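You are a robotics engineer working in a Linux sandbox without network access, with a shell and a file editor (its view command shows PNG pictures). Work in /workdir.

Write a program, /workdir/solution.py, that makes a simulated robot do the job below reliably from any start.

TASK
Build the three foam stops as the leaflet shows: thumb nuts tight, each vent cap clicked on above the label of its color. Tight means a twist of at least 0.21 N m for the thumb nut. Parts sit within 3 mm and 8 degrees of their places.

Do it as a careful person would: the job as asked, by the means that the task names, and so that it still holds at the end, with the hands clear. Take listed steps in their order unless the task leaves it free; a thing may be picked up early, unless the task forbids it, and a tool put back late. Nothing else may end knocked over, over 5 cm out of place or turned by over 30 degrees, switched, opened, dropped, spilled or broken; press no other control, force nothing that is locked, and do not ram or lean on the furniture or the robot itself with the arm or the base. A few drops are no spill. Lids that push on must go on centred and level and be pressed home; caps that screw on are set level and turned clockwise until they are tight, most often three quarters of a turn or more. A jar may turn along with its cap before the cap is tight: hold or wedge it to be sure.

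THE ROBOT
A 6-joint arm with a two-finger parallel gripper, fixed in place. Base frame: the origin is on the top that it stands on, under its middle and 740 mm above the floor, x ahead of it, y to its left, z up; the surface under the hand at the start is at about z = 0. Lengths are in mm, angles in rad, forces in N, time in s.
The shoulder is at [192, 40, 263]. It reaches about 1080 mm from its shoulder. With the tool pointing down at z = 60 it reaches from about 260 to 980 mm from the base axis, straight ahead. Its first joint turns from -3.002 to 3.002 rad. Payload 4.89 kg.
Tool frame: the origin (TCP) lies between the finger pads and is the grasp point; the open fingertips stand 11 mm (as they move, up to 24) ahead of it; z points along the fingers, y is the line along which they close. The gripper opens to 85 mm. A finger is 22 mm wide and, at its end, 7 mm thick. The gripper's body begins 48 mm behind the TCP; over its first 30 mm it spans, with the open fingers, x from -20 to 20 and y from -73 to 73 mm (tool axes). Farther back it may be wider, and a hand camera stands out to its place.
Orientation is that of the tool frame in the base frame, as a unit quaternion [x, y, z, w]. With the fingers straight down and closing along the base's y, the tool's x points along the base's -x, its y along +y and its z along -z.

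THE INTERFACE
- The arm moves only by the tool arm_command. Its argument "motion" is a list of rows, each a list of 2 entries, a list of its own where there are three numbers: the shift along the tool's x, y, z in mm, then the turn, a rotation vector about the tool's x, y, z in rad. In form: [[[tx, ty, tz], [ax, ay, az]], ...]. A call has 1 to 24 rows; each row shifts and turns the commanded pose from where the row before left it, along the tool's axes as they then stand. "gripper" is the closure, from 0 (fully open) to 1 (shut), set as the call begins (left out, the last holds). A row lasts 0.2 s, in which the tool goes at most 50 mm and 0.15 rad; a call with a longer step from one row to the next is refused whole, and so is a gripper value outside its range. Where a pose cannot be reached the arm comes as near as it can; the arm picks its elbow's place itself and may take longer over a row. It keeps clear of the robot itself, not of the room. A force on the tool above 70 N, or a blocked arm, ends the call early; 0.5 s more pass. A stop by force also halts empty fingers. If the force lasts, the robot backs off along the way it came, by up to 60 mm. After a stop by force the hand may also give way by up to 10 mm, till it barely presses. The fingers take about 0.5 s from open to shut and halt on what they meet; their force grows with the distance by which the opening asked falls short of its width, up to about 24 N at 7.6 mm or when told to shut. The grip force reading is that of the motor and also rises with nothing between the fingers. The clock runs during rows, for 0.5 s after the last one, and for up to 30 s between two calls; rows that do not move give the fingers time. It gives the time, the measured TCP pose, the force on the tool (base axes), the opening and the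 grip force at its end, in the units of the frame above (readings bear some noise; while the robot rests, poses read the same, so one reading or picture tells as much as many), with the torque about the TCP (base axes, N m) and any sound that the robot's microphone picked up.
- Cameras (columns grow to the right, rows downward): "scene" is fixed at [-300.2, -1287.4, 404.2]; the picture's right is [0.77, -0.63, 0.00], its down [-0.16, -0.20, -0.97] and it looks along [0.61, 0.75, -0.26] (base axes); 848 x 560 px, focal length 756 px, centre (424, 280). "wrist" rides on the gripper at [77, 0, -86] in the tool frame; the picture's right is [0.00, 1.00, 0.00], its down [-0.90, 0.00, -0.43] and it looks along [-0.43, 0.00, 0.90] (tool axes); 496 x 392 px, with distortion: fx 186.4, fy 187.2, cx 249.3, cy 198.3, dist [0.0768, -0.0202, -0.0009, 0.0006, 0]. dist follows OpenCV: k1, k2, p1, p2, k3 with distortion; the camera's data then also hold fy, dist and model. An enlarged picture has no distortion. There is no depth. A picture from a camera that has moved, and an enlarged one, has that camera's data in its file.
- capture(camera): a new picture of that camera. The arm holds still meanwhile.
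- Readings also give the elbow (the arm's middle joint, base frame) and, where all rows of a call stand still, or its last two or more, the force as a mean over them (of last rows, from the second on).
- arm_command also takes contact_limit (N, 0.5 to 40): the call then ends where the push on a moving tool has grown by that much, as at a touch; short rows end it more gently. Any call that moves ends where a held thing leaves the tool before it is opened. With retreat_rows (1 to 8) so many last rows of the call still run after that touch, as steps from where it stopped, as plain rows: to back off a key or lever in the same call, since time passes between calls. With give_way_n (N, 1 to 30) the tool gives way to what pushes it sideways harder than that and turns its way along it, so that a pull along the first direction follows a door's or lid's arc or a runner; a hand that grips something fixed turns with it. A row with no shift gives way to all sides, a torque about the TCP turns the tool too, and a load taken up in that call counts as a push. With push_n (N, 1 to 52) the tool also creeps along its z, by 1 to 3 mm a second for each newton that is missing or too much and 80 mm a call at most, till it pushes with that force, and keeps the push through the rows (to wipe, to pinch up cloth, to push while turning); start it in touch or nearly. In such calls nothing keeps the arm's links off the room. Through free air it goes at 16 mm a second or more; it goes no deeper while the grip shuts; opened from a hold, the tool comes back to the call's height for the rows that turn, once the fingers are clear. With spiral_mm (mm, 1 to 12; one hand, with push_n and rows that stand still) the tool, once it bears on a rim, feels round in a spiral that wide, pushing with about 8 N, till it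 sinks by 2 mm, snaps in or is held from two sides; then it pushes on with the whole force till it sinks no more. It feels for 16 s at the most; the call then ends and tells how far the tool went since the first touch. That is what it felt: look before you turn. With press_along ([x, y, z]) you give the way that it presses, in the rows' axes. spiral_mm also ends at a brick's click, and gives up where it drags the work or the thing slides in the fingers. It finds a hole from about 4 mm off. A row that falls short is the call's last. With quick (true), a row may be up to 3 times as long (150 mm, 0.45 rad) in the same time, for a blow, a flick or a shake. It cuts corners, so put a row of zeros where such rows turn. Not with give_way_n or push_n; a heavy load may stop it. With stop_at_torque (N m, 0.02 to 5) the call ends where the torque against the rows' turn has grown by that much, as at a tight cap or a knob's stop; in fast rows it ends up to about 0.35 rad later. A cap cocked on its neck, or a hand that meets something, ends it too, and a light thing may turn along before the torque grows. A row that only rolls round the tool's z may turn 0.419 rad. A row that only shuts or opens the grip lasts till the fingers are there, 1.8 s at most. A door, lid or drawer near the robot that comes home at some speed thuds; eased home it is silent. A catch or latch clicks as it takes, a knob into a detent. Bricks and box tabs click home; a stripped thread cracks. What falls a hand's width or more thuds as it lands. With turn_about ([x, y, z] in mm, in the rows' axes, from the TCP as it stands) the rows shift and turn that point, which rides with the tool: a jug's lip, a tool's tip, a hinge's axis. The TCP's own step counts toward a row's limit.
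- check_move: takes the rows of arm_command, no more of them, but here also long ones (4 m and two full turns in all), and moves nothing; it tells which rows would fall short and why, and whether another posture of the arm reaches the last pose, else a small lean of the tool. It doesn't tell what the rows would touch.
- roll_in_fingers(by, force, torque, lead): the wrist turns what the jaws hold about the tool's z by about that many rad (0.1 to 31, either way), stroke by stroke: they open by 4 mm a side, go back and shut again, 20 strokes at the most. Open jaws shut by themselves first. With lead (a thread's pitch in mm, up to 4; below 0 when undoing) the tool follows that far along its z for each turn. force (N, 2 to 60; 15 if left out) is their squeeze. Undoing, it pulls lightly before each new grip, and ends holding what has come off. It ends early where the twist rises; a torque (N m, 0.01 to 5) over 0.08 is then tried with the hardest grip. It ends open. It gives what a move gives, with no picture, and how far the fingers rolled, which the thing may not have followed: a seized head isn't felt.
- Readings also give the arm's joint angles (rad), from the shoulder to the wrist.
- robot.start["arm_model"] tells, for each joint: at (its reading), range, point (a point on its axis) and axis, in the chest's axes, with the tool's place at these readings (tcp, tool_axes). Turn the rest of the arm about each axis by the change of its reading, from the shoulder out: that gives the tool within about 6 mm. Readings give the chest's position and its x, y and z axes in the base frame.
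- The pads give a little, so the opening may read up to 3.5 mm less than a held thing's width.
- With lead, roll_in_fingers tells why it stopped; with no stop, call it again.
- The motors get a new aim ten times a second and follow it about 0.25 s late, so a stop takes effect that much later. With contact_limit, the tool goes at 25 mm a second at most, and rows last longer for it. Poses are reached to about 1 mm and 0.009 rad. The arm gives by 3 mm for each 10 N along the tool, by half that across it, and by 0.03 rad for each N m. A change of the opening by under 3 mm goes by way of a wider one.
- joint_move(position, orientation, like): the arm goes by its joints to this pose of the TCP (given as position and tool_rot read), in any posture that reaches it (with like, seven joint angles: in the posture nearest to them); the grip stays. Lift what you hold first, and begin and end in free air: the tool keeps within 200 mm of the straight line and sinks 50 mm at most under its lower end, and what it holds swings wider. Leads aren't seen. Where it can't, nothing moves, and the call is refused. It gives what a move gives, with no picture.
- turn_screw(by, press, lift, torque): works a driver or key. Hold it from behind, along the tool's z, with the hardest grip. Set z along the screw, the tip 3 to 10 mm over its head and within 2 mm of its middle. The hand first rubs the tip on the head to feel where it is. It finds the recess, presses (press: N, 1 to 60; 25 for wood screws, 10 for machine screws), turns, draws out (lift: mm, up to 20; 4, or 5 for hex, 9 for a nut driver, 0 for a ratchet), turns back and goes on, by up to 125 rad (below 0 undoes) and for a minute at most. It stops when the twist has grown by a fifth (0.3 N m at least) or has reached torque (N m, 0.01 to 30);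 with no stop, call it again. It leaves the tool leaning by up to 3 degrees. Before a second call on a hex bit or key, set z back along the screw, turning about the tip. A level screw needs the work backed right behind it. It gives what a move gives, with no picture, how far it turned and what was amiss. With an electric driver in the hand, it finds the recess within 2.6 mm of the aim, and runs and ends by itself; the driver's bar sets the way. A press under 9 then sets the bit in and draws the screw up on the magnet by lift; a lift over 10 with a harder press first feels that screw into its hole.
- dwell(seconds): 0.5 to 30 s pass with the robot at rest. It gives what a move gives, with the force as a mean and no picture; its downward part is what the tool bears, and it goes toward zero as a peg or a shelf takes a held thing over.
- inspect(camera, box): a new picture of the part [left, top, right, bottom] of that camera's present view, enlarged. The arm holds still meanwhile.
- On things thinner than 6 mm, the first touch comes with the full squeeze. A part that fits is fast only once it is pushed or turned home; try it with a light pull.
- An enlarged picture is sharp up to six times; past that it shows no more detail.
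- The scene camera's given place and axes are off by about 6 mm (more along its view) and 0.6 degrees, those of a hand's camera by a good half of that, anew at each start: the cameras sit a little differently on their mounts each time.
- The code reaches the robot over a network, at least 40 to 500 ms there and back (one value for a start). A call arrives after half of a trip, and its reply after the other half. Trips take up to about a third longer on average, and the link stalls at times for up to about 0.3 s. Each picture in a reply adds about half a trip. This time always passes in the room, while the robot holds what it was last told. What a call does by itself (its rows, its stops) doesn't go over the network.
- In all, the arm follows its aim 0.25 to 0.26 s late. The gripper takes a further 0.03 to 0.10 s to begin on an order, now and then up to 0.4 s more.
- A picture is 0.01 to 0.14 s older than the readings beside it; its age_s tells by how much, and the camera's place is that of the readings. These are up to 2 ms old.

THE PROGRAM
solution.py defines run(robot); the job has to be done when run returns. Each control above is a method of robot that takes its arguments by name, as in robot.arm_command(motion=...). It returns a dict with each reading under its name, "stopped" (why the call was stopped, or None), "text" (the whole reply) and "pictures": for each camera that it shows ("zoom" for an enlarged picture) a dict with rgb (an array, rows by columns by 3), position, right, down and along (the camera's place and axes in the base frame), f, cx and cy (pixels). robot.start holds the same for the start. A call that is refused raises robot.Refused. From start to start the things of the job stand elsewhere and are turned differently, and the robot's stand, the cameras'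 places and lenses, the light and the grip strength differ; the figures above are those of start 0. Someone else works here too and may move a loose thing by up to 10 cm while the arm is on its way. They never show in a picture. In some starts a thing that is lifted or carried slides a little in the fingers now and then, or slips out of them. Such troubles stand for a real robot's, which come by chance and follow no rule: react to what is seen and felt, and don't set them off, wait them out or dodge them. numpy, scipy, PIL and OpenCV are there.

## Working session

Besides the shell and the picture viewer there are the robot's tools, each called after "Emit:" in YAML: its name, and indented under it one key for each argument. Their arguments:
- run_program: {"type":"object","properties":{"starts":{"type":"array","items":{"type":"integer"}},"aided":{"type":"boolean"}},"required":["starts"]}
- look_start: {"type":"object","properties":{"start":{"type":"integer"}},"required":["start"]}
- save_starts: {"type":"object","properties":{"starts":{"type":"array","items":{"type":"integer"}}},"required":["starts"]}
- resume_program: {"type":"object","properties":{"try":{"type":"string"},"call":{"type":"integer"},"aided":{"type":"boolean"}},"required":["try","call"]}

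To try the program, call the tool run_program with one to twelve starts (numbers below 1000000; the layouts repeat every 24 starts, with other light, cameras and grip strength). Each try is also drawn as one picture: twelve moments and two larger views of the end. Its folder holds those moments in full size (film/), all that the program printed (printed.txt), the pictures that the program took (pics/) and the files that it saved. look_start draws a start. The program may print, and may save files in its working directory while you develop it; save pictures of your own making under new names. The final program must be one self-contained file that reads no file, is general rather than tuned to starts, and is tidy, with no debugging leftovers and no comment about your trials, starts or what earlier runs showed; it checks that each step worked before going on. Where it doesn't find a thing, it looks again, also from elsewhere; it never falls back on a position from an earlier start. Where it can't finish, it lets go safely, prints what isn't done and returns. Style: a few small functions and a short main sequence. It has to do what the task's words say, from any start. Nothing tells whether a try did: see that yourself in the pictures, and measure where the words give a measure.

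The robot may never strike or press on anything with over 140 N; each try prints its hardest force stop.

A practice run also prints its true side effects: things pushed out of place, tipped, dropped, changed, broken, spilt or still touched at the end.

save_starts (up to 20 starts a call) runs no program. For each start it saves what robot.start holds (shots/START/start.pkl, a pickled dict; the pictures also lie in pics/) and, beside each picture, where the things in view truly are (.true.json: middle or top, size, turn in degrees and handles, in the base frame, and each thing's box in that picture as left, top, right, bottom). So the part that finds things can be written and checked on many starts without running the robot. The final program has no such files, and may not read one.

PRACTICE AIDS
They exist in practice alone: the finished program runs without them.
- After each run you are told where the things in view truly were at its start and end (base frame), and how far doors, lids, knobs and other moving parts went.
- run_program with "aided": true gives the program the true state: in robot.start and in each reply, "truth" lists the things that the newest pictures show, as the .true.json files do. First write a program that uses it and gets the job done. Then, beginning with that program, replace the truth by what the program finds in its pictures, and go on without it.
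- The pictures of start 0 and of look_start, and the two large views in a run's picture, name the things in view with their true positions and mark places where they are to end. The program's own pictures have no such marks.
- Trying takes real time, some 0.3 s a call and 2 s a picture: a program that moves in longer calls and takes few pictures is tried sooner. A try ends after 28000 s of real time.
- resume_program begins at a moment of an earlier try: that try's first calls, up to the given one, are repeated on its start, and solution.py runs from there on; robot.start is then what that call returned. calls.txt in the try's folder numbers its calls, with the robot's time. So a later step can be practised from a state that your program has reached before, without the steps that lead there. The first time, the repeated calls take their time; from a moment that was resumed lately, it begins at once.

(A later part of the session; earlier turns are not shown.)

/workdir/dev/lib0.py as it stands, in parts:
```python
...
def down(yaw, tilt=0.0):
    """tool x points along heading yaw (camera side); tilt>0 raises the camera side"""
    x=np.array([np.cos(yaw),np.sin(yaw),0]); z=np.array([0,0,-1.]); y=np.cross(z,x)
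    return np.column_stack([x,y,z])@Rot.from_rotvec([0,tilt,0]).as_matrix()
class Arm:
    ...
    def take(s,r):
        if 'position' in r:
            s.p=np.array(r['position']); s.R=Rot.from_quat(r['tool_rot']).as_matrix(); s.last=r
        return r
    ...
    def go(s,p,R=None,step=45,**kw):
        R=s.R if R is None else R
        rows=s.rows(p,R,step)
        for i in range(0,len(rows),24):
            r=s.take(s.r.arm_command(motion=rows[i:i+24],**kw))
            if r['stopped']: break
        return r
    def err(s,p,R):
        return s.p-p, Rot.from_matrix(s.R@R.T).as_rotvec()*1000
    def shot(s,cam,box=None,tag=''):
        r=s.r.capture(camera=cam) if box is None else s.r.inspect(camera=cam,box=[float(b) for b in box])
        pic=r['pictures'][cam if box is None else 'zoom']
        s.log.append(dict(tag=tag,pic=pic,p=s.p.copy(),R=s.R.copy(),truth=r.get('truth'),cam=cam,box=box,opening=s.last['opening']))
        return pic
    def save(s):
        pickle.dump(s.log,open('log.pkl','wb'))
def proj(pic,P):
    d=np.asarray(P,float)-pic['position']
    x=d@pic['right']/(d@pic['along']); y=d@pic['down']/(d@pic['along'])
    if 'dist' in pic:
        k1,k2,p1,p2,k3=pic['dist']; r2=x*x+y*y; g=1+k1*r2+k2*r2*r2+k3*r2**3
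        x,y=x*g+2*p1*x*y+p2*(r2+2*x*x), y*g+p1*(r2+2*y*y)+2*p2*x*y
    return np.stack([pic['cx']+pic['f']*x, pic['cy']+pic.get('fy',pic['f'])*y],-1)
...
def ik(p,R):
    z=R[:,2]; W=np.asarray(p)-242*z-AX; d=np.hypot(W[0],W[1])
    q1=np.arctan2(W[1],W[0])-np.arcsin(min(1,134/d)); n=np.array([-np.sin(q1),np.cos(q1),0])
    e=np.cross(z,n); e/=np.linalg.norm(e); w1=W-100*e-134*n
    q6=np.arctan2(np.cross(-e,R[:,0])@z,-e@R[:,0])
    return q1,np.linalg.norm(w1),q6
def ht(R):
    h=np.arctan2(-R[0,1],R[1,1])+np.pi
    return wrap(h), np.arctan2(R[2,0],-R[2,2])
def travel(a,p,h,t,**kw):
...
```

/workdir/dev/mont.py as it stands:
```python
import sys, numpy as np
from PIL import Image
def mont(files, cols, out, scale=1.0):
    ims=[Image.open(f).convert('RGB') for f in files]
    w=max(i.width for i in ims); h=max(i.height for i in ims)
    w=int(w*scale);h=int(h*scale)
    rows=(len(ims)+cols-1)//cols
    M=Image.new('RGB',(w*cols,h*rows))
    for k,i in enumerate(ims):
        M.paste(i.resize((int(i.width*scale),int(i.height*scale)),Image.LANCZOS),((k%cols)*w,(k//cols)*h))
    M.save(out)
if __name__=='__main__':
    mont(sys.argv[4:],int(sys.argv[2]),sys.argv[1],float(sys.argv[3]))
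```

```bash
cd /workdir; cat >> dev/lib0.py <<'EOF'
def ext(w): return 24-0.94*57*(1-np.sqrt(1-(max(w/2-5,0)/57)**2))
def settle(a,p,R,tol=0.6,n=6):
    for i in range(n):
        e=a.p-p
        if np.hypot(e[0],e[1])<tol and abs(e[2])<1.2: break
        a.go(p,R)
    return i
def grip(a,w):
    return a.take(a.r.arm_command(motion=[[[0,0,0],[0,0,0]]],gripper=float(np.clip(1-w/85,0,1))))
def brief(r): return dict(p=r['position'],f=r['ft_force'],t=r['wrist_torque'],o=r['opening'],g=r['grasp_force'],s=r['stopped'],**{k:v for k,v in r.items() if 'sound' in k or 'hear' in k})
def extra(r): return [l for l in r['text'].split('\n') if l.split(':')[0] not in('clock','position','tool_rot','ft_force','wrist_torque','opening','grasp_force','joint angles','elbow','chest position','chest axes',"joints allow a turn about the tool's z of")]
def scene(a,P,half=70,tag=''):
    u=proj(a.r.start['pictures']['scene'],P); return a.shot('scene',[u[0]-half,u[1]-half*.66,u[0]+half,u[1]+half*.66],tag)
e_=np.array([np.cos(1.561),np.sin(1.561),0]); RODS=[np.array([159.15-.9,-498.75-.5,0])+48*np.array([e_[1],-e_[0],0])+k*97.9*e_ for k in(-1,0,1)]
Z=np.array([0,0,1.])
def pick(a,P,w,depth,h,t,op=14):
    R=down(h,t); p=np.array(P,float)-R[:,2]*(ext(w)-depth)
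    travel(a,[*a.p[:2],max(a.p[2],230)],*ht(a.R))
    travel(a,[*p[:2],230],h,t,gripper=1-(w+op)/85)
    a.go(p+Z*40,R); a.go(p,R,step=20); settle(a,p,R)
    r=grip(a,0); r=a.take(a.r.dwell(seconds=.5)); print('grip',brief(r),extra(r))
    off=a.R.T@(np.array(P)-a.p); off[1]=0
    a.go(a.p+Z*30,R,step=15)
    travel(a,[*a.p[:2],230],h,t)
    return off
def inhand(a,tag): return a.shot('wrist',[248-83,235-65,248+83,235+65],tag)
def place(a,rod,off,h,t,z0,z1,w,lim=6):
    R=down(h,t); p=rod-R@off
    travel(a,[*p[:2],230],h,t); a.go(p+Z*z0,R,step=20); n=settle(a,p+Z*z0,R); print('above',n,a.err(p+Z*z0,R))
    inhand(a,'above')
    r=a.go(p+Z*z1,R,step=8,contact_limit=lim); print('down',a.p+a.R@off-rod,brief(r),extra(r))
    return R
def release(a,w,back=True):
    r=grip(a,w); print('rel',brief(r),extra(r))
    R=a.R; r=a.go(a.p+Z*(230-a.p[2]),R,step=30); print('up',brief(r),extra(r))
EOF
cat > dev/e1.py <<'EOF'
def run(robot):
    a=Arm(robot)
    for k,P in enumerate(([321,-804,17.5],[319,-874,17.5],[317,-944,17.5])):
        t=(0.45,0.45,0.6)[k]
        off=pick(a,P,51,6,np.radians(-92),t) if 0 else pick(a,P,51,6,np.radians(88 if k==0 else -92),t)
        place(a,RODS[k],off,np.pi,t,180,35,51)
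        scene(a,RODS[k]+Z*100,110)
        release(a,62)
    scene(a,RODS[1]+Z*60,70)
    for k,P in enumerate(([352,-558,24],[340,-421,24],[253,-91,24])):
        off=pick(a,P,28,10,np.pi if k<2 else np.pi/2,0.45)
        place(a,RODS[k],off,np.pi,0.45,195,65,28)
        scene(a,RODS[k]+Z*100,110)
        release(a,42)
    scene(a,RODS[1]+Z*60,70)
    a.save()
EOF
python3 - <<'EOF'
import sys; sys.path.insert(0,'/workdir/dev')
from lib0 import *
for P,h,t in (([321,-804,17],88,.45),([319,-874,17],-92,.45),([317,-944,17],-92,.6),([317,-944,17],-92,.45),([253,-91,24],90,.45),([253,-91,24],0,.45),([253,-91,24],180,.45)):
    R=down(np.radians(h),t); print(ik(np.array(P)-15*R[:,2],R), ht(R))
EOF
```

```text
(np.float64(-1.43843730628247), np.float64(851.8310125428334), np.float64(0.15087892866945407)) (np.float64(1.5358897417550095), np.float64(0.45))
(np.float64(-1.4056402998456814), np.float64(707.0805475850344), np.float64(-2.960993722207726)) (np.float64(-1.6057029118347828), np.float64(0.45))
(np.float64(-1.4138965996866668), np.float64(752.4531719431516), np.float64(-2.98266936013763)) (np.float64(-1.6057029118347828), np.float64(0.6))
(np.float64(-1.4212639263117228), np.float64(773.6680353627432), np.float64(-2.9751598688191274)) (np.float64(-1.6057029118347828), np.float64(0.45))
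(np.float64(-1.3092460370326442), np.float64(159.0079138017337), np.float64(0.2365221399514378)) (np.float64(1.5707963267948966), np.float64(0.45))
(np.float64(-2.412958964024706), np.float64(98.427152365801), np.float64(0.6769401106621492)) (np.float64(0.0), np.float64(0.45))
(np.float64(-0.7249963741729331), np.float64(196.22279781507146), np.float64(-0.6733663512699759)) (np.float64(-3.141592653589793), np.float64(0.45))
```

```bash
cd /workdir; python3 - <<'EOF'
import re
s=open('dev/e1.py').read()
s=s.replace("off=pick(a,P,51,6,np.radians(-92),t) if 0 else pick(a,P,51,6,np.radians(88 if k==0 else -92),t)","off=pick(a,P,51,6,np.radians(-100),t)")
open('dev/e1.py','w').write(s)
import sys; sys.path.insert(0,'/workdir/dev')
from lib0 import *
for P,h,t in (([321,-804,17],-100,.45),([317,-944,17],-100,.6),([317,-944,230],-100,.6)):
    R=down(np.radians(h),t); print(ik(np.array(P)-15*R[:,2],R))
EOF
cat dev/lib0.py dev/e1.py > solution.py
```

```text
(np.float64(-1.3667710740197674), np.float64(647.489341840714), np.float64(-2.7976797805474756))
(np.float64(-1.3905336849269407), np.float64(759.6381959854336), np.float64(-2.844855981982028))
(np.float64(-1.3905336849269407), np.float64(764.8398946522575), np.float64(-2.844855981982028))
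```

Emit:
run_program:
  starts: [0]
  aided: true

```text
start 0: the program ran to its end; ended at 141 s after 117 calls; force stops 0; side effects: none; picture: runs/006_start0/film.png
truly, at the start (base frame, mm): chamber seal middle [321.0, -804.0, 18.0], turned -92.0 degrees; float middle [352.0, -558.0, 18.0], turned -156.0 degrees; sight tube middle [71.0, -526.0, 40.0], turned 137.0 degrees; chamber head middle [37.0, -684.0, 11.0], turned -155.0 degrees; chamber seal middle [319.0, -874.0, 18.0], turned -92.0 degrees; float middle [340.0, -421.0, 18.0], turned -112.0 degrees; sight tube middle [152.0, -265.0, 40.0], turned -145.0 degrees; chamber head middle [181.0, -818.0, 11.0], turned 111.0 degrees; chamber seal middle [317.0, -944.0, 18.0], turned -92.0 degrees; float middle [253.0, -91.0, 18.0], turned 5.0 degrees; sight tube middle [458.0, -177.0, 40.0], turned -85.0 degrees; chamber head middle [276.0, -694.0, 11.0], turned -177.0 degrees; thumb nut middle [351.0, -713.0, 7.0], turned -94.0 degrees; orange vent cap middle [230.0, -293.0, 10.0], turned 151.0 degrees; thumb nut middle [125.0, -611.0, 7.0], turned -95.0 degrees; green vent cap middle [437.0, -476.0, 10.0], turned 66.0 degrees
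truly, at the end (base frame, mm): chamber seal middle [321.0, -807.0, 18.0], turned -91.0 degrees; float middle [205.0, -598.0, 68.0], turned -148.0 degrees; sight tube middle [71.0, -526.0, 40.0], turned 137.0 degrees; chamber head middle [37.0, -684.0, 11.0], turned -155.0 degrees; chamber seal middle [205.0, -500.0, 41.0], turned -171.0 degrees; float middle [205.0, -500.0, 68.0], turned -108.0 degrees; sight tube middle [152.0, -265.0, 40.0], turned -145.0 degrees; chamber head middle [181.0, -818.0, 11.0], turned 111.0 degrees; chamber seal middle [207.0, -402.0, 47.0], turned -171.0 degrees; float middle [205.0, -402.0, 68.0], turned 91.0 degrees; sight tube middle [458.0, -177.0, 40.0], turned -85.0 degrees; chamber head middle [276.0, -694.0, 11.0], turned -177.0 degrees; thumb nut middle [351.0, -713.0, 7.0], turned -94.0 degrees; orange vent cap middle [230.0, -293.0, 10.0], turned 151.0 degrees; thumb nut middle [125.0, -611.0, 7.0], turned -95.0 degrees; green vent cap middle [437.0, -476.0, 10.0], turned 66.0 degrees
': 0.1, 's': None} ['hardest press of base, trunk or arm so far: 74 N', 'stops so far: 4']
grip {'p': [345.8, -420.8, 35.6], 'f': [-1.0, 0.0, 0.9], 't': [-0.03, -0.03, 0.0], 'o': 27.1, 'g': 23.5, 's': None} ['mean force: [-0.03, -0.16, 0.06]', 'hardest press of base, trunk or arm so far: 74 N', 'stops so far: 4']
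above 3 (array([ 0.33,  0.22, -0.39]), array([-2.4 , -2.25, -1.5 ]))
down [  0.06  -0.97 189.25] {'p': [212.2, -500.7, 200.8], 'f': [-0.8, 0.4, 1.8], 't': [0.01, 0.09, 0.03], 'o': 27.1, 'g': 23.6, 's': "stopped in row 2: the force on the tool changed by as much as was asked; the commanded pose now lies on the row's line, as far along as the tool got"} ['hardest press of base, trunk or arm so far: 74 N', 'stops so far: 4', "stopped in row 2: the force on the tool changed by as much as was asked; the commanded pose now lies on the row's line, as far along as the tool got"]
rel {'p': [212.2, -500.6, 200.7], 'f': [-0.1, 1.1, 0.7], 't': [0.0, 0.0, 0.06], 'o': 42.1, 'g': 0.1, 's': None} ['mean force: [-0.42, 0.22, 0.34]', 'hardest press of base, trunk or arm so far: 74 N', 'stops so far: 4']
up {'p': [212.8, -500.8, 229.3], 'f': [0.7, 0.5, -0.6], 't': [0.03, 0.0, 0.01], 'o': 42.1, 'g': 0.1, 's': None} ['hardest press of base, trunk or arm so far: 74 N', 'stops so far: 4']
grip {'p': [252.8, -97.1, 36.8], 'f': [0.5, -0.7, 0.2], 't': [-0.02, 0.0, 0.0], 'o': 27.9, 'g': 23.9, 's': None} ['mean force: [-0.02, -0.16, 0.19]', 'hardest press of base, trunk or arm so far: 74 N', 'stops so far: 4']
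above 1 (array([ 0.45,  0.12, -1.08]), array([-2.4, -0.3, -1.5]))
down [ -1.08  -1.09 180.68] {'p': [212.4, -403.0, 193.4], 'f': [-2.9, 1.8, 1.0], 't': [0.06, 0.09, -0.04], 'o': 27.9, 'g': 23.6, 's': "stopped in row 3: the force on the tool changed by as much as was asked; the commanded pose now lies on the row's line, as far along as the tool got"} ['hardest press of base, trunk or arm so far: 74 N', 'stops so far: 4', "stopped in row 3: the force on the tool changed by as much as was asked; the commanded pose now lies on the row's line, as far along as the tool got"]
rel {'p': [213.9, -404.0, 193.4], 'f': [0.6, 0.4, -0.7], 't': [0.03, 0.04, -0.02], 'o': 42.0, 'g': 0.1, 's': None} ['mean force: [-0.62, 0.68, 0.4]', 'hardest press of base, trunk or arm so far: 74 N', 'stops so far: 4']
up {'p': [214.9, -402.3, 230.3], 'f': [0.8, -0.1, -0.2], 't': [0.01, 0.01, 0.01], 'o': 42.0, 'g': 0.0, 's': None} ['hardest press of base, trunk or arm so far: 74 N', 'stops so far: 4']
```

```bash
cd /workdir; d=$(ls -d runs/* | tail -1); cd $d/pics; python3 /workdir/dev/mont.py /workdir/dev/m1.png 4 0.6 *zoom.png
```

```text
(no output)
```

View /workdir/dev/m1.png

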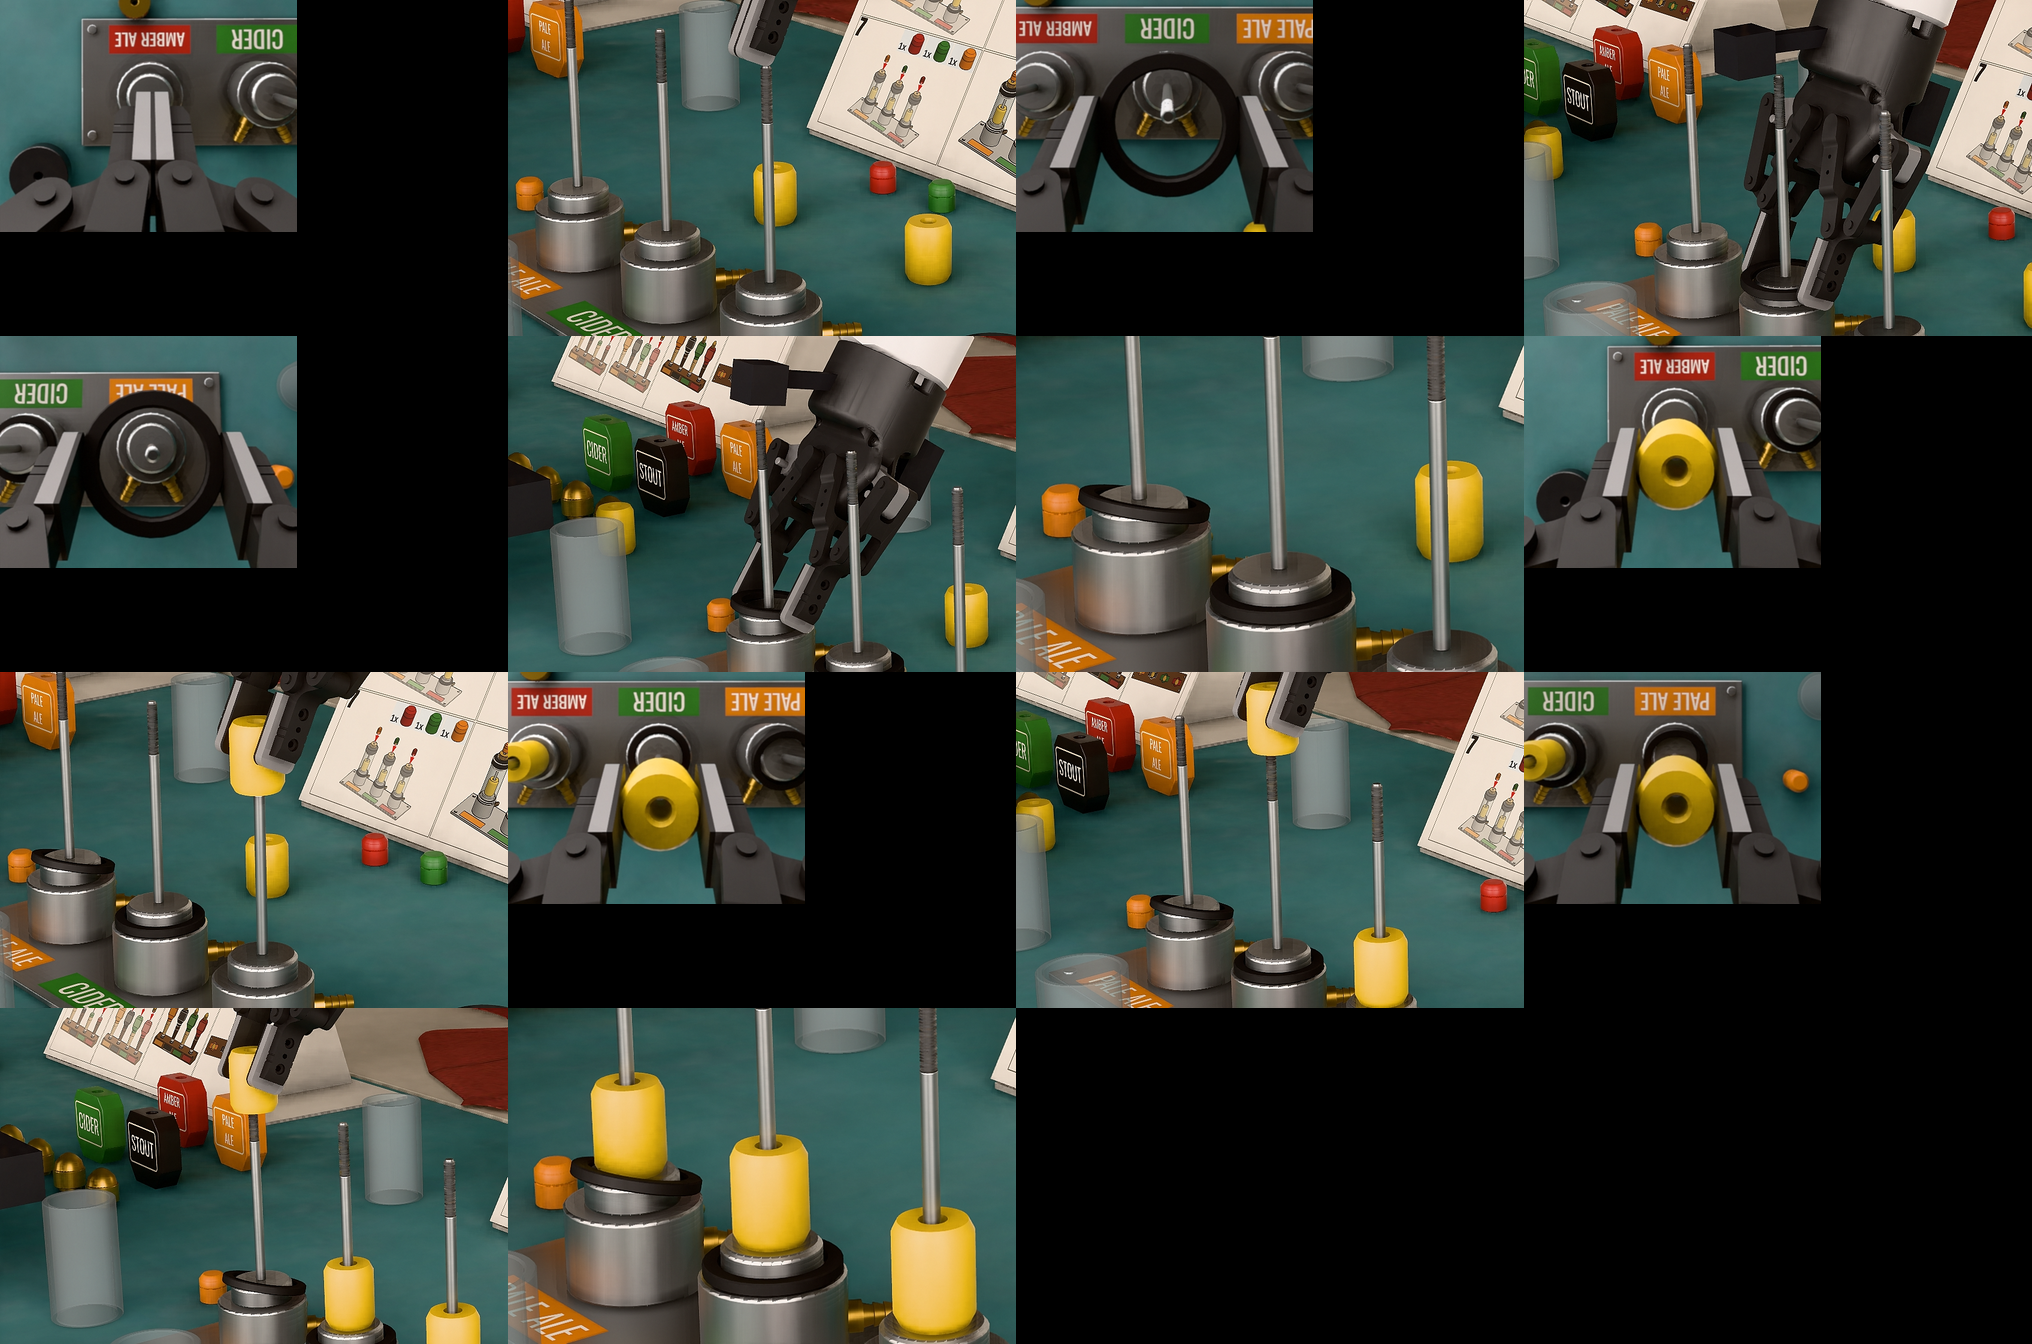

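```bash
cd /workdir; cut -c1-420 runs/006_start0/printed.txt | head -20; head -12 runs/006_start0/calls.txt
```

```text
grip {'p': [320.5, -805.3, 42.7], 'f': [-0.3, 0.3, 0.5], 't': [-0.03, -0.02, 0.03], 'o': 0.1, 'g': 19.7, 's': None} ['mean force: [0.01, -0.05, -0.47]', 'the forearm leant on something, up to 17 N', 'hardest press of base, trunk or arm so far: 74 N', 'stops so far: 4']
above 2 (array([-0.26,  0.02, -0.27]), array([ 3.9 , -2.25, -0.89]))
down [  1.6    0.1  168.43] {'p': [205.0, -597.6, 193.6], 'f': [0.2, 0.2, 1.6], 't': [0.03, 0.01, -0.01], 'o': 0.1, 'g': 19.3, 's': "stopped in row 3: the force on the tool changed by as much as was asked; the commanded pose now lies on the row's line, as far along as the tool got"} ['hardest press of base, trunk or arm so far: 74 N', 'stops so far: 4', "stopped in row 3: the force on the tool changed by as much as w
rel {'p': [204.6, -598.0, 193.3], 'f': [-0.6, 0.5, -1.4], 't': [0.01, -0.02, -0.04], 'o': 62.7, 'g': 0.0, 's': None} ['mean force: [-0.07, 0.15, 0.27]', 'hardest press of base, trunk or arm so far: 74 N', 'stops so far: 4']
up {'p': [205.3, -596.4, 228.8], 'f': [0.9, 0.4, -0.8], 't': [0.02, 0.02, -0.03], 'o': 62.7, 'g': 0.0, 's': None} ['hardest press of base, trunk or arm so far: 74 N', 'stops so far: 4']
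grip {'p': [320.1, -867.1, 30.0], 'f': [-0.6, -0.3, -0.2], 't': [-0.02, 0.01, -0.02], 'o': 50.2, 'g': 24.4, 's': None} ['mean force: [0.02, 0.19, 0.21]', 'hardest press of base, trunk or arm so far: 74 N', 'stops so far: 4']
above 5 (array([-0.35, -0.48,  0.01]), array([-1.95, -0.3 ,  0.45]))
down [-0.85 -0.48 47.51] {'p': [212.4, -500.3, 60.0], 'f': [-0.2, -0.5, 0.9], 't': [-0.01, 0.04, -0.02], 'o': 50.2, 'g': 24.1, 's': "stopped in row 19: the force on the tool changed by as much as was asked; the commanded pose now lies on the row's line, as far along as the tool got"} ['hardest press of base, trunk or arm so far: 74 N', 'stops so far: 4', "stopped in row 19: the force on the tool changed by as much as
rel {'p': [212.4, -499.2, 60.1], 'f': [0.4, 0.8, 0.9], 't': [0.0, 0.02, 0.01], 'o': 62.1, 'g': 0.1, 's': None} ['mean force: [0.33, -0.06, -0.12]', 'hardest press of base, trunk or arm so far: 74 N', 'stops so far: 4']
up {'p': [212.4, -496.8, 230.9], 'f': [-0.3, -0.1, -0.4], 't': [0.0, 0.0, 0.02], 'o': 62.1, 'g': 0.0, 's': None} ['hardest press of base, trunk or arm so far: 74 N', 'stops so far: 4']
grip {'p': [318.2, -936.2, 29.7], 'f': [-0.5, -0.3, 0.7], 't': [0.01, 0.01, 0.02], 'o': 50.3, 'g': 23.5, 's': None} ['mean force: [-0.09, 0.27, 0.28]', 'hardest press of base, trunk or arm so far: 74 N', 'stops so far: 4']
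above 2 (array([ 0.14, -0.48, -0.56]), array([ 0.73, -5.21, -4.41]))
down [ 1.93  0.62 50.05] {'p': [217.1, -401.2, 62.2], 'f': [-0.1, 0.0, 0.7], 't': [-0.03, -0.01, 0.04], 'o': 50.3, 'g': 23.3, 's': "stopped in row 19: the force on the tool changed by as much as was asked; the commanded pose now lies on the row's line, as far along as the tool got"} ['hardest press of base, trunk or arm so far: 74 N', 'stops so far: 4', "stopped in row 19: the force on the tool changed by as much as 
rel {'p': [217.1, -401.3, 62.3], 'f': [0.6, -0.1, -0.1], 't': [-0.01, 0.01, 0.0], 'o': 62.6, 'g': 0.0, 's': None} ['mean force: [0.24, -0.46, 0.13]', 'hardest press of base, trunk or arm so far: 74 N', 'stops so far: 4']
up {'p': [218.6, -399.4, 229.8], 'f': [-0.1, 0.3, -0.6], 't': [0.0, 0.02, -0.02], 'o': 62.6, 'g': 0.0, 's': None} ['hardest press of base, trunk or arm so far: 74 N', 'stops so far: 4']
grip {'p': [358.2, -558.3, 36.7], 'f': [-0.3, 0.0, -0.5], 't': [-0.02, -0.02, 0.0], 'o': 27.4, 'g': 24.2, 's': None} ['mean force: [-0.02, -0.15, 0.08]', 'hardest press of base, trunk or arm so far: 74 N', 'stops so far: 4']
above 2 (array([0.38, 0.42, 0.61]), array([-2.84, -2.25, -3.45]))
down [ -0.01   0.72 163.81] {'p': [211.5, -596.8, 176.5], 'f': [0.4, -0.9, -0.3], 't': [0.0, -0.01, 0.03], 'o': 27.4, 'g': 24.0, 's': "stopped in row 6: the force on the tool changed by as much as was asked; the commanded pose now lies on the row's line, as far along as the tool got"} ['hardest press of base, trunk or arm so far: 74 N', 'stops so far: 4', "stopped in row 6: the force on the tool changed by as much as
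rel {'p': [212.2, -596.3, 176.4], 'f': [0.8, -0.1, 0.1], 't': [0.01, 0.0, -0.02], 'o': 42.1, 'g': 0.1, 's': None} ['mean force: [0.0, -0.04, -0.12]', 'hardest press of base, trunk or arm so far: 74 N', 'stops so far: 4']
up {'p': [212.3, -596.1, 231.9], 'f': [0.0, -0.7, 0.3], 't': [-0.03, 0.01, 0.01], 'o': 42.1, 'g': 0.1, 's': None} ['hardest press of base, trunk or arm so far: 74 N', 'stops so far: 4']
1 0.8 s arm_command
2 3.7 s arm_command
3 5.0 s arm_command
4 6.2 s arm_command
5 7.0 s arm_command
6 7.8 s arm_command
7 8.7 s arm_command
8 9.7 s arm_command
9 10.5 s arm_command
10 11.4 s arm_command
11 12.9 s arm_command
12 14.0 s dwell
```

View /workdir/runs/006_start0/film.png

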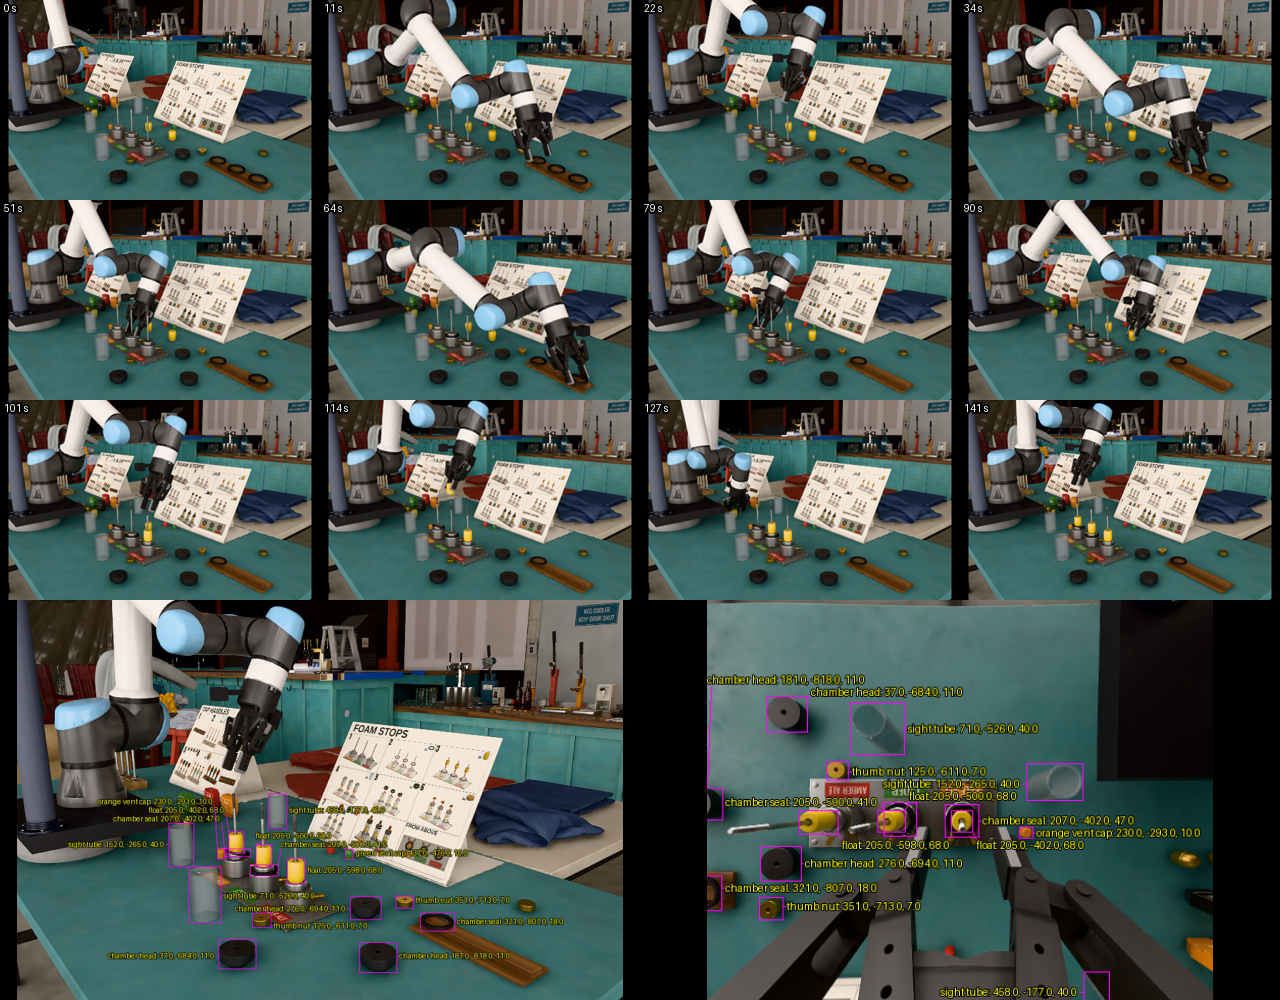

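```bash
cd /workdir; cat > dev/a.py <<'EOF'
import sys,json; sys.path.insert(0,'dev')
from lib0 import *
np.set_printoptions(precision=0,suppress=True,linewidth=250)
for s in range(12):
    d=pickle.load(open(f'shots/{s}/start.pkl','rb'))
    for c in('wrist','scene'):
        pic=d['pictures'][c]; hsv=cv2.cvtColor(pic['rgb'].astype(np.float32)/255,cv2.COLOR_RGB2HSV)*[1,100,100]
        by={}
        for t in json.load(open(f'shots/{s}/pics/000_{c}.true.json'))['things']:
            C=np.array(t['centre']); r=t['size'][0]/2*(0.88 if 'seal' in t['name'] else .6); a=np.arange(12)*np.pi/6
            uv=proj(pic,C+np.stack([r*np.cos(a),r*np.sin(a),0*a],1)).astype(int)
            if (uv<0).any() or (uv>=hsv.shape[1::-1]).any(): continue
            by.setdefault(t['name'].split()[0 if 'cap' in t['name'] else -1],[]).append(np.median(hsv[uv[:,1],uv[:,0]],0))
        m=(hsv[...,0]>150)&(hsv[...,0]<215)&(hsv[...,1]>25)&(hsv[...,2]>15); m[:200 if c=='scene' else 0]=0
        print(s,c[0],'T',np.median(hsv[m],0).astype(int),' '.join(f"{k[:3]}{np.median(v,0).astype(int)}" for k,v in sorted(by.items())))
EOF
python3 dev/a.py | tr -s ' '
cat > dev/b.py <<'EOF'
import sys,json; sys.path.insert(0,'dev')
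from lib0 import *
out=[]
for s in (0,2,3,6,7,8,9,10):
    d=pickle.load(open(f'shots/{s}/start.pkl','rb')); pic=d['pictures']['scene']; im=pic['rgb'].copy()
    for z in(70,95):
        P=np.array([[-185,-135,z],[160,-135,z],[160,135,z],[-185,135,z]]); cv2.polylines(im,[proj(pic,P).astype(np.int32)],True,(255,0,255),1)
    u=proj(pic,[0,0,60]).astype(int); u=np.clip(u,[200,120],[648,440]); out.append(im[u[1]-120:u[1]+120,u[0]-200:u[0]+200])
cv2.imwrite('dev/m1.png',np.vstack([np.hstack(out[:4]),np.hstack(out[4:])])[...,::-1])
EOF
python3 dev/b.py
```

```text
0 w T [177 47 30] flo[46 92 63] gre[118 64 32] hea[21 15 13] nut[42 84 44] ora[30 83 62] sea[24 69 12] tub[178 15 35]
0 s T [175 44 39] flo[44 70 71] gre[31 15 82] hea[25 36 12] nut[74 65 35] ora[173 49 30] sea[41 57 35] tub[167 7 50]
1 w T [177 39 47] flo[47 85 85] gre[127 60 39] hea[34 16 11] nut[42 73 68] ora[31 75 62] sea[28 63 28] tub[178 13 49]
1 s T [185 44 51] flo[170 46 45] gre[182 45 43] hea[196 39 16] nut[88 31 30] ora[188 29 40] sea[31 68 24] tub[188 22 46]
2 w T [178 46 36] flo[46 87 74] gre[119 61 35] hea[189 12 7] nut[46 80 30] ora[31 81 62] sea[26 84 8] tub[176 9 36]
2 s T [181 47 44] flo[49 79 78] gre[178 36 39] hea[192 35 12] nut[63 73 31] ora[33 64 81] sea[29 70 22] tub[190 15 61]
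3 w T [163 44 40] flo[47 94 79] gre[110 62 42] hea[44 43 10] nut[44 82 42] ora[32 89 73] sea[33 94 14] tub[143 21 42]
3 s T [174 45 42] flo[163 56 31] gre[13 67 34] hea[111 45 11] nut[130 58 28] ora[171 50 32] sea[38 65 29] tub[170 21 41]
4 w T [181 45 43] flo[46 84 82] gre[124 52 43] hea[230 4 13] nut[41 59 40] ora[31 77 72] sea[32 72 21] tub[188 12 53]
4 s T [183 47 44] flo[48 62 78] gre[172 44 41] hea[29 6 11] nut[104 59 37] ora[34 61 68] sea[181 48 39] tub[192 16 61]
5 w T [191 54 40] flo[49 89 60] gre[133 75 30] hea[220 50 11] nut[44 80 32] ora[32 91 59] sea[25 68 10] tub[202 29 44]
5 s T [190 53 45] flo[49 79 62] gre[188 52 40] hea[228 19 12] nut[154 53 40] ora[190 55 38] sea[190 52 40] tub[204 26 59]
6 w T [170 48 30] flo[46 96 49] gre[106 75 31] hea[42 13 21] nut[44 91 25] ora[33 85 62] sea[32 85 10] tub[158 23 32]
6 s T [170 46 38] flo[41 61 95] gre[100 20 51] hea[36 54 8] nut[40 83 54] ora[39 15 61] sea[39 69 31] tub[113 4 68]
7 w T [177 44 47] flo[48 78 89] gre[136 19 50] hea[100 11 13] nut[82 59 13] ora[31 72 62] sea[31 63 20] tub[176 11 60]
7 s T [179 47 45] flo[48 78 87] gre[77 67 61] hea[182 15 8] nut[46 97 28] ora[31 81 79] sea[37 65 7] tub[182 15 59]
8 w T [166 36 42] flo[44 89 83] gre[104 68 39] hea[27 42 14] nut[40 88 47] ora[29 84 82] sea[35 78 21] tub[103 5 53]
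8 s T [174 39 51] flo[48 72 79] gre[157 43 40] hea[43 30 17] nut[49 87 38] ora[166 41 41] sea[32 56 26] tub[169 14 55]
9 w T [172 48 32] flo[45 89 73] gre[107 72 34] hea[27 49 6] nut[41 90 24] ora[35 90 47] sea[28 93 9] tub[132 4 52]
9 s T [170 49 34] flo[44 93 65] gre[170 60 20] hea[169 60 20] nut[136 66 23] ora[69 55 17] sea[27 91 29] tub[57 5 73]
10 w T [179 41 41] flo[48 82 78] gre[119 62 39] nut[43 90 38] ora[31 80 62] tub[186 15 50]
10 s T [182 39 48] flo[49 83 84] gre[119 38 52] hea[204 9 31] nut[43 53 68] ora[33 57 77] sea[29 56 27] tub[188 24 51]
11 w T [179 44 47] flo[48 87 56] gre[119 69 45] hea[179 47 10] nut[98 57 25] sea[32 70 26] tub[179 10 59]
11 s T [181 52 37] flo[46 54 92] gre[177 60 32] hea[38 20 12] nut[85 66 29] ora[179 55 33] sea[171 58 32] tub[188 11 62]
```

View /workdir/dev/m1.png

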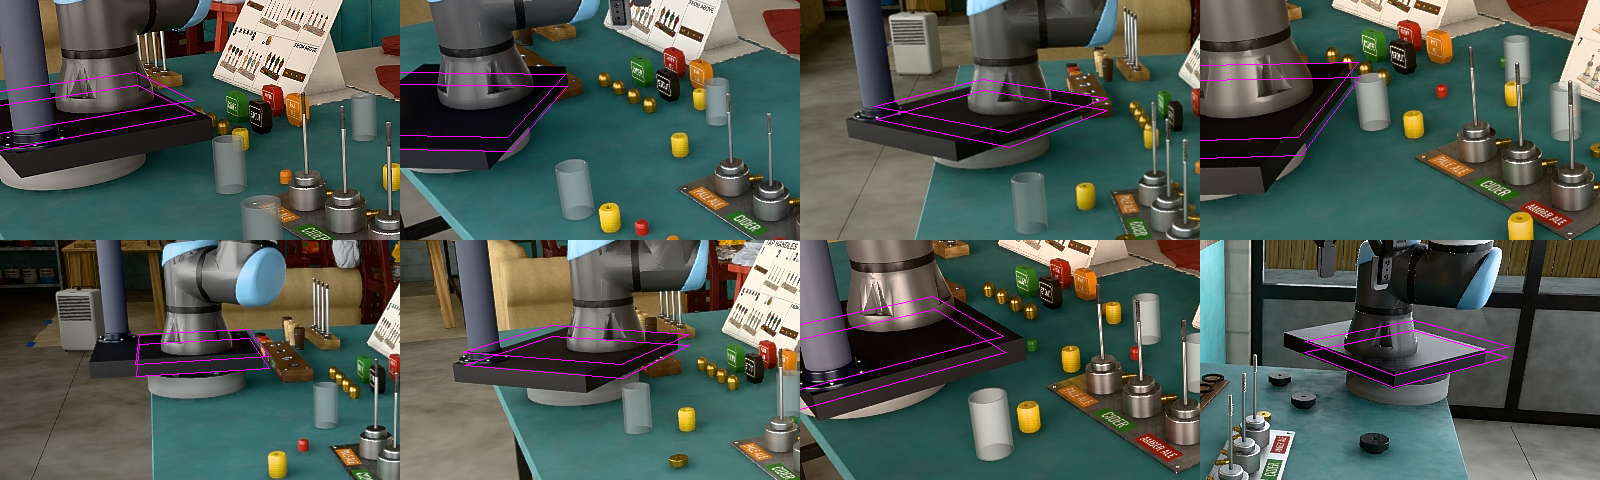

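```bash
cd /workdir; mkdir -p src; cat > src/10_view.py <<'EOF'
# ---------------------------------------------------------------- pictures

class View:
    """A picture and its camera. A wrist picture is placed by the tool's position and the camera's mount."""

    def __init__(self, picture, tcp=None, mount=None):
        self.rgb, self.tcp = picture["rgb"], tcp
        self.size = np.array(self.rgb.shape[1::-1])
        self.focal = np.array([picture["f"], picture.get("fy", picture["f"])])
        self.middle = np.array([picture["cx"], picture["cy"]])
        self.dist = np.array(picture.get("dist", np.zeros(5)), float)
        self.given = Rot.from_matrix(np.column_stack([picture[k] for k in ("right", "down", "along")])).as_matrix()
        self.eye, self.axes = np.array(picture["position"], float), self.given
        if mount is not None:
            self.remount(mount)

    def remount(self, mount):
        self.eye = self.tcp + self.given @ mount[:3]
        self.axes = self.given @ Rot.from_rotvec(mount[3:] / 1000).as_matrix()

    def pixel(self, points):
        local = (points - self.eye) @ self.axes
        depth = np.maximum(local[..., 2], 1e-3)
        x, y = local[..., 0] / depth, local[..., 1] / depth
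        k1, k2, p1, p2, _ = self.dist
        r2 = np.minimum(x * x + y * y, 3.5)
        gain = 1 + k1 * r2 + k2 * r2 * r2
        bent = [x * gain + 2 * p1 * x * y + p2 * (r2 + 2 * x * x), y * gain + 2 * p2 * x * y + p1 * (r2 + 2 * y * y)]
        return np.stack(bent, -1) * self.focal + self.middle

    def at_height(self, pixels, z):
        """Where the rays through these pixels meet the level z."""
        flat = ((np.array(pixels, float) - self.middle) / self.focal).reshape(-1, 1, 2)
        flat = cv2.undistortPoints(flat, np.eye(3), self.dist)[:, 0]
        rays = np.column_stack([flat, np.ones(len(flat))]) @ self.axes.T
        return self.eye + rays * ((z - self.eye[2]) / np.minimum(rays[:, 2:], -1e-6))

    def read(self, image, points, outside=0.0):
        """The image's values where the points show."""
        return sample(image, self.pixel(points), outside)

    @cached_property
    def colours(self):
        """A mask for each kind of colour."""
        hue, sat, val = cv2.split(cv2.cvtColor(cv2.GaussianBlur(self.rgb, (0, 0), 0.6) / np.float32(255), cv2.COLOR_RGB2HSV))
        strong = (sat > 0.5) & (val > 0.13)
        return {"red": strong & ((hue < 14) | (hue > 340)),
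                "orange": strong & (hue >= 18) & (hue < 38) & (val > 0.3),
                "yellow": strong & (hue >= 36) & (hue < 70),
                "green": (sat > 0.4) & (val > 0.13) & (hue > 85) & (hue < 145),
                "table": (sat > 0.27) & (val > 0.1) & (hue > 148) & (hue < 205)}


def sample(image, pixels, outside=0.0):
    rows_columns = [pixels[..., 1] - 0.5, pixels[..., 0] - 0.5]
    return ndimage.map_coordinates(image.astype(np.float32), rows_columns, order=1, cval=outside)


def level_grid(middle, half, step, z):
    ticks = np.arange(-half, half + step / 2, step)
    x, y = np.meshgrid(middle[0] + ticks, middle[1] + ticks, indexing="ij")
    return np.stack([x, y, np.full_like(x, z)], -1)
EOF
cat > src/00_head.py <<'EOF'
"""Builds the three foam stops: seals, floats, sight tubes, heads, thumb nuts, vent caps."""
from dataclasses import dataclass
from functools import cached_property
from itertools import permutations, product

import cv2
import numpy as np
from scipy import ndimage
from scipy.optimize import least_squares
from scipy.spatial import cKDTree
from scipy.spatial.transform import Rotation as Rot

UP = np.array([0.0, 0.0, 1.0])
PITCH, LABEL_SIZE, LABEL_Z, LABEL_TO_ROD = 98.0, (74.0, 26.0), 3.0, 48.0
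LABEL_COLOURS = ("red", "green", "orange")


def flat(angle):
    return np.stack([np.cos(angle), np.sin(angle), np.zeros_like(angle)], -1)


def wrap(angle):
    return (angle + np.pi) % (2 * np.pi) - np.pi

EOF
cat > src/20_plate.py <<'EOF'

# ---------------------------------------------------------------- the base plate

@dataclass
class Plate:
    middle: np.ndarray      # of the middle label
    yaw: float              # of the row; the rods stand to its left
    colours: tuple

    def point(self, along, across, z=0.0):
        return self.middle * [1, 1, 0] + along * flat(self.yaw) + across * flat(self.yaw + np.pi / 2) + z * UP

    def rod(self, k):
        return self.point((k - 1) * PITCH, LABEL_TO_ROD)


def spot_plate(views, middle, half, step):
    """The place where three labels in a row show best, with its score from 0 to 1."""
    grid = level_grid(middle, half, step, LABEL_Z)
    maps = {c: np.max([v.read(v.colours[c], grid) for v in views], 0) for c in LABEL_COLOURS + ("table",)}
    patch = level_grid([0, 0], step * round(170 / step), step, 0)
    best = (-1.0, None)
    for yaw in np.radians(np.arange(0, 360, step)):
        along, across = patch @ flat(yaw), patch @ flat(yaw + np.pi / 2)

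        def cover(colour, a, b, length, width):
            box = np.float32((abs(along - a) < length / 2) & (abs(across - b) < width / 2))
            return cv2.filter2D(maps[colour], -1, box / box.sum())
        label = {(c, k): np.sqrt(np.clip(cover(c, k * PITCH, 0, *LABEL_SIZE) - cover(c, k * PITCH, 0, 100, 70), 0, 0.5) * 2)
                 for c in LABEL_COLOURS for k in (-1, 0, 1)}
        bare = cover("table", 0, -50, 280, 40) - cover("table", 0, 50, 280, 60)
        for order in permutations(LABEL_COLOURS):
            score = sum(label[c, k - 1] for k, c in enumerate(order)) / 4 + bare / 4
            cell = np.unravel_index(score.argmax(), score.shape)
            if score[cell] > best[0]:
                best = (score[cell], Plate(grid[cell], yaw, order))
    return best
EOF
cat > dev/t_plate.py <<'EOF'
import glob,pickle,json,time
exec(''.join(open(f).read() for f in sorted(glob.glob('src/[0-2]*.py'))))
np.set_printoptions(precision=0,suppress=True,linewidth=250)
allp={}
for s in range(12):
    d=pickle.load(open(f'shots/{s}/start.pkl','rb')); V=[View(d['pictures'][c]) for c in('wrist','scene')]
    t=time.time(); o=[spot_plate(v,[400,0],800,6) for v in(V,V[:1],V[1:])]
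    print(s,[(round(float(a),2),p.middle[:2],round(np.degrees(p.yaw)),p.colours[0]) for a,p in o],round(time.time()-t,1))
    p=o[0][1]
    for t in json.load(open(f'shots/{s}/pics/000_scene.true.json'))['things']:
        r=np.array(t['centre'])-p.middle; allp.setdefault(t['name'],[]).append((r@flat(p.yaw),r@flat(p.yaw+np.pi/2)))
    r=np.array([60,0,0])-p.middle; print('   robot',round(r@flat(p.yaw)),round(r@flat(p.yaw+np.pi/2)))
for k,v in allp.items(): print(k,np.min(v,0),np.max(v,0))
EOF
python3 dev/t_plate.py
```

```text
0 [(0.88, array([ 158., -500.]), 270, 'orange'), (0.86, array([ 158., -500.]), 270, 'orange'), (0.75, array([ 146., -530.]), 270, 'orange')] 43.2
   robot -500 -98
1 [(0.78, array([ 176., -488.]), 270, 'orange'), (0.86, array([ 152., -494.]), 270, 'orange'), (0.89, array([ 176., -488.]), 270, 'orange')] 43.5
   robot -488 -116
2 [(0.91, array([ 542., -242.]), 318, 'orange'), (0.93, array([ 536., -242.]), 318, 'orange'), (0.89, array([ 542., -224.]), 312, 'orange')] 40.7
   robot -520 -143
3 [(0.89, array([ 464., -170.]), 312, 'orange'), (0.93, array([ 464., -170.]), 318, 'orange'), (0.84, array([ 446., -176.]), 318, 'orange')] 34.3
   robot -397 -186
4 [(0.92, array([ 530., -314.]), 312, 'orange'), (0.88, array([ 530., -314.]), 318, 'orange'), (0.91, array([ 530., -326.]), 318, 'orange')] 34.4
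   robot -548 -139
5 [(0.78, array([ 536., -338.]), 318, 'orange'), (0.76, array([ 536., -314.]), 312, 'orange'), (0.82, array([ 530., -338.]), 318, 'orange')] 38.2
   robot -580 -67
6 [(0.95, array([ 392., -104.]), 318, 'orange'), (0.9, array([392., -98.]), 312, 'orange'), (0.88, array([ 392., -110.]), 318, 'orange')] 47.5
   robot -316 -145
7 [(0.93, array([644., 208.]), 0, 'orange'), (0.92, array([650., 214.]), 0, 'orange'), (0.87, array([644., 208.]), 0, 'orange')] 42.4
   robot -584 -208
8 [(0.98, array([ 530., -314.]), 318, 'orange'), (0.94, array([ 536., -314.]), 312, 'orange'), (0.89, array([ 524., -314.]), 318, 'orange')] 33.6
   robot -559 -81
9 [(0.94, array([ 206., -344.]), 270, 'orange'), (0.99, array([ 206., -344.]), 270, 'orange'), (0.94, array([ 230., -320.]), 270, 'orange')] 34.2
   robot -344 -146
10 [(0.93, array([464., 172.]), 228, 'orange'), (0.92, array([464., 172.]), 228, 'orange'), (0.69, array([470., 178.]), 228, 'orange')] 38.5
   robot 398 -185
11 [(0.9, array([596., 148.]), 0, 'orange'), (0.68, array([608., 160.]), 0, 'orange'), (0.91, array([596., 148.]), 0, 'orange')] 34.5
   robot -536 -148
chamber seal [129. 159.] [444. 320.]
float [-424. -148.] [128. 259.]
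sight tube [-442. -159.] [ 27. 309.]
chamber head [-112. -167.] [462. 366.]
thumb nut [-117. -160.] [435. 307.]
orange vent cap [-372. -176.] [107. 363.]
green vent cap [-352. -145.] [101. 342.]
```

```bash
cd /workdir; cat > dev/e1.py <<'EOF'
OUT=[]
def print(*a): OUT.append(' '.join(map(str,a))); open('out.txt','w').write('\n'.join(OUT))
def extra(r): return [l[:230] for l in r['text'].split('\n') if l.split(':')[0] not in('clock','position','tool_rot','ft_force','wrist_torque','opening','grasp_force','joint angles','elbow','chest position','chest axes',"joints allow a turn about the tool's z of",'hardest press of base, trunk or arm so far','stops so far')]
def brief(r): return (r['position'],r['ft_force'],r['wrist_torque'],r['opening'],r['grasp_force'])
def run(robot):
    a=Arm(robot); a.go(a.p+Z*30)
    robot.start['pictures']={'scene':a.shot('scene')}
    rod=np.array([205,-500,0.]); zero=[[0,0,0],[0,0,0]]
    def push(off,n,rows=3,**kw):
        r=a.take(robot.arm_command(motion=[zero]*rows,push_n=n,**kw)); print('push',n,a.p+a.R@off-rod,brief(r),r['clock'],extra(r))
    off=pick(a,[71,-526,80],46,20,np.pi,0); off[2]+=80
    travel(a,[71,-526,280],np.pi,0); travel(a,[205,-500,280],np.pi,0)
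    R=down(np.pi); p=rod-R@off; a.go(p+Z*175,R); settle(a,p+Z*175,R); inhand(a,'tube')
    r=a.go(p+Z*35,R,step=8,contact_limit=12); print('tube',a.p+a.R@off-rod,brief(r),extra(r))
    push(off,15); scene(a,rod+Z*100,110); release(a,60)
    scene(a,np.array([276,-694,30]),50)
    off=pick(a,[276,-694,22],51,14,np.pi,0); off[2]+=22
    place(a,rod,off,np.pi,0,172,105,51,15); push(off,20); scene(a,rod+Z*150,70); release(a,64)
    off=pick(a,[351,-713,13],29,11,np.pi,0); off[2]+=13
    place(a,rod,off,np.pi,0,172,120,29,10); scene(a,rod+Z*160,70)
    push(off,5)
    for i in range(3):
        r=a.take(robot.roll_in_fingers(by=25,lead=1.0,torque=0.3)); print('roll',a.p+a.R@off-rod,brief(r),r['clock'],extra(r)); scene(a,rod+Z*160,70)
        if i==0: inhand(a,'nut')
    release(a,45); scene(a,rod+Z*160,70)
    off=pick(a,[437,-476,19],18,14,np.pi,0); off[2]+=19
    place(a,rod,off,np.pi,0,172,140,18,8); scene(a,rod+Z*160,70)
    push(off,15);push(off,25); scene(a,rod+Z*160,70)
    release(a,35); scene(a,rod+Z*160,70)
    a.save()
EOF
cat dev/lib0.py dev/e1.py > solution.py; tail -1 runs/006_start0/calls.txt
```

```text
117 141.0 s inspect
```

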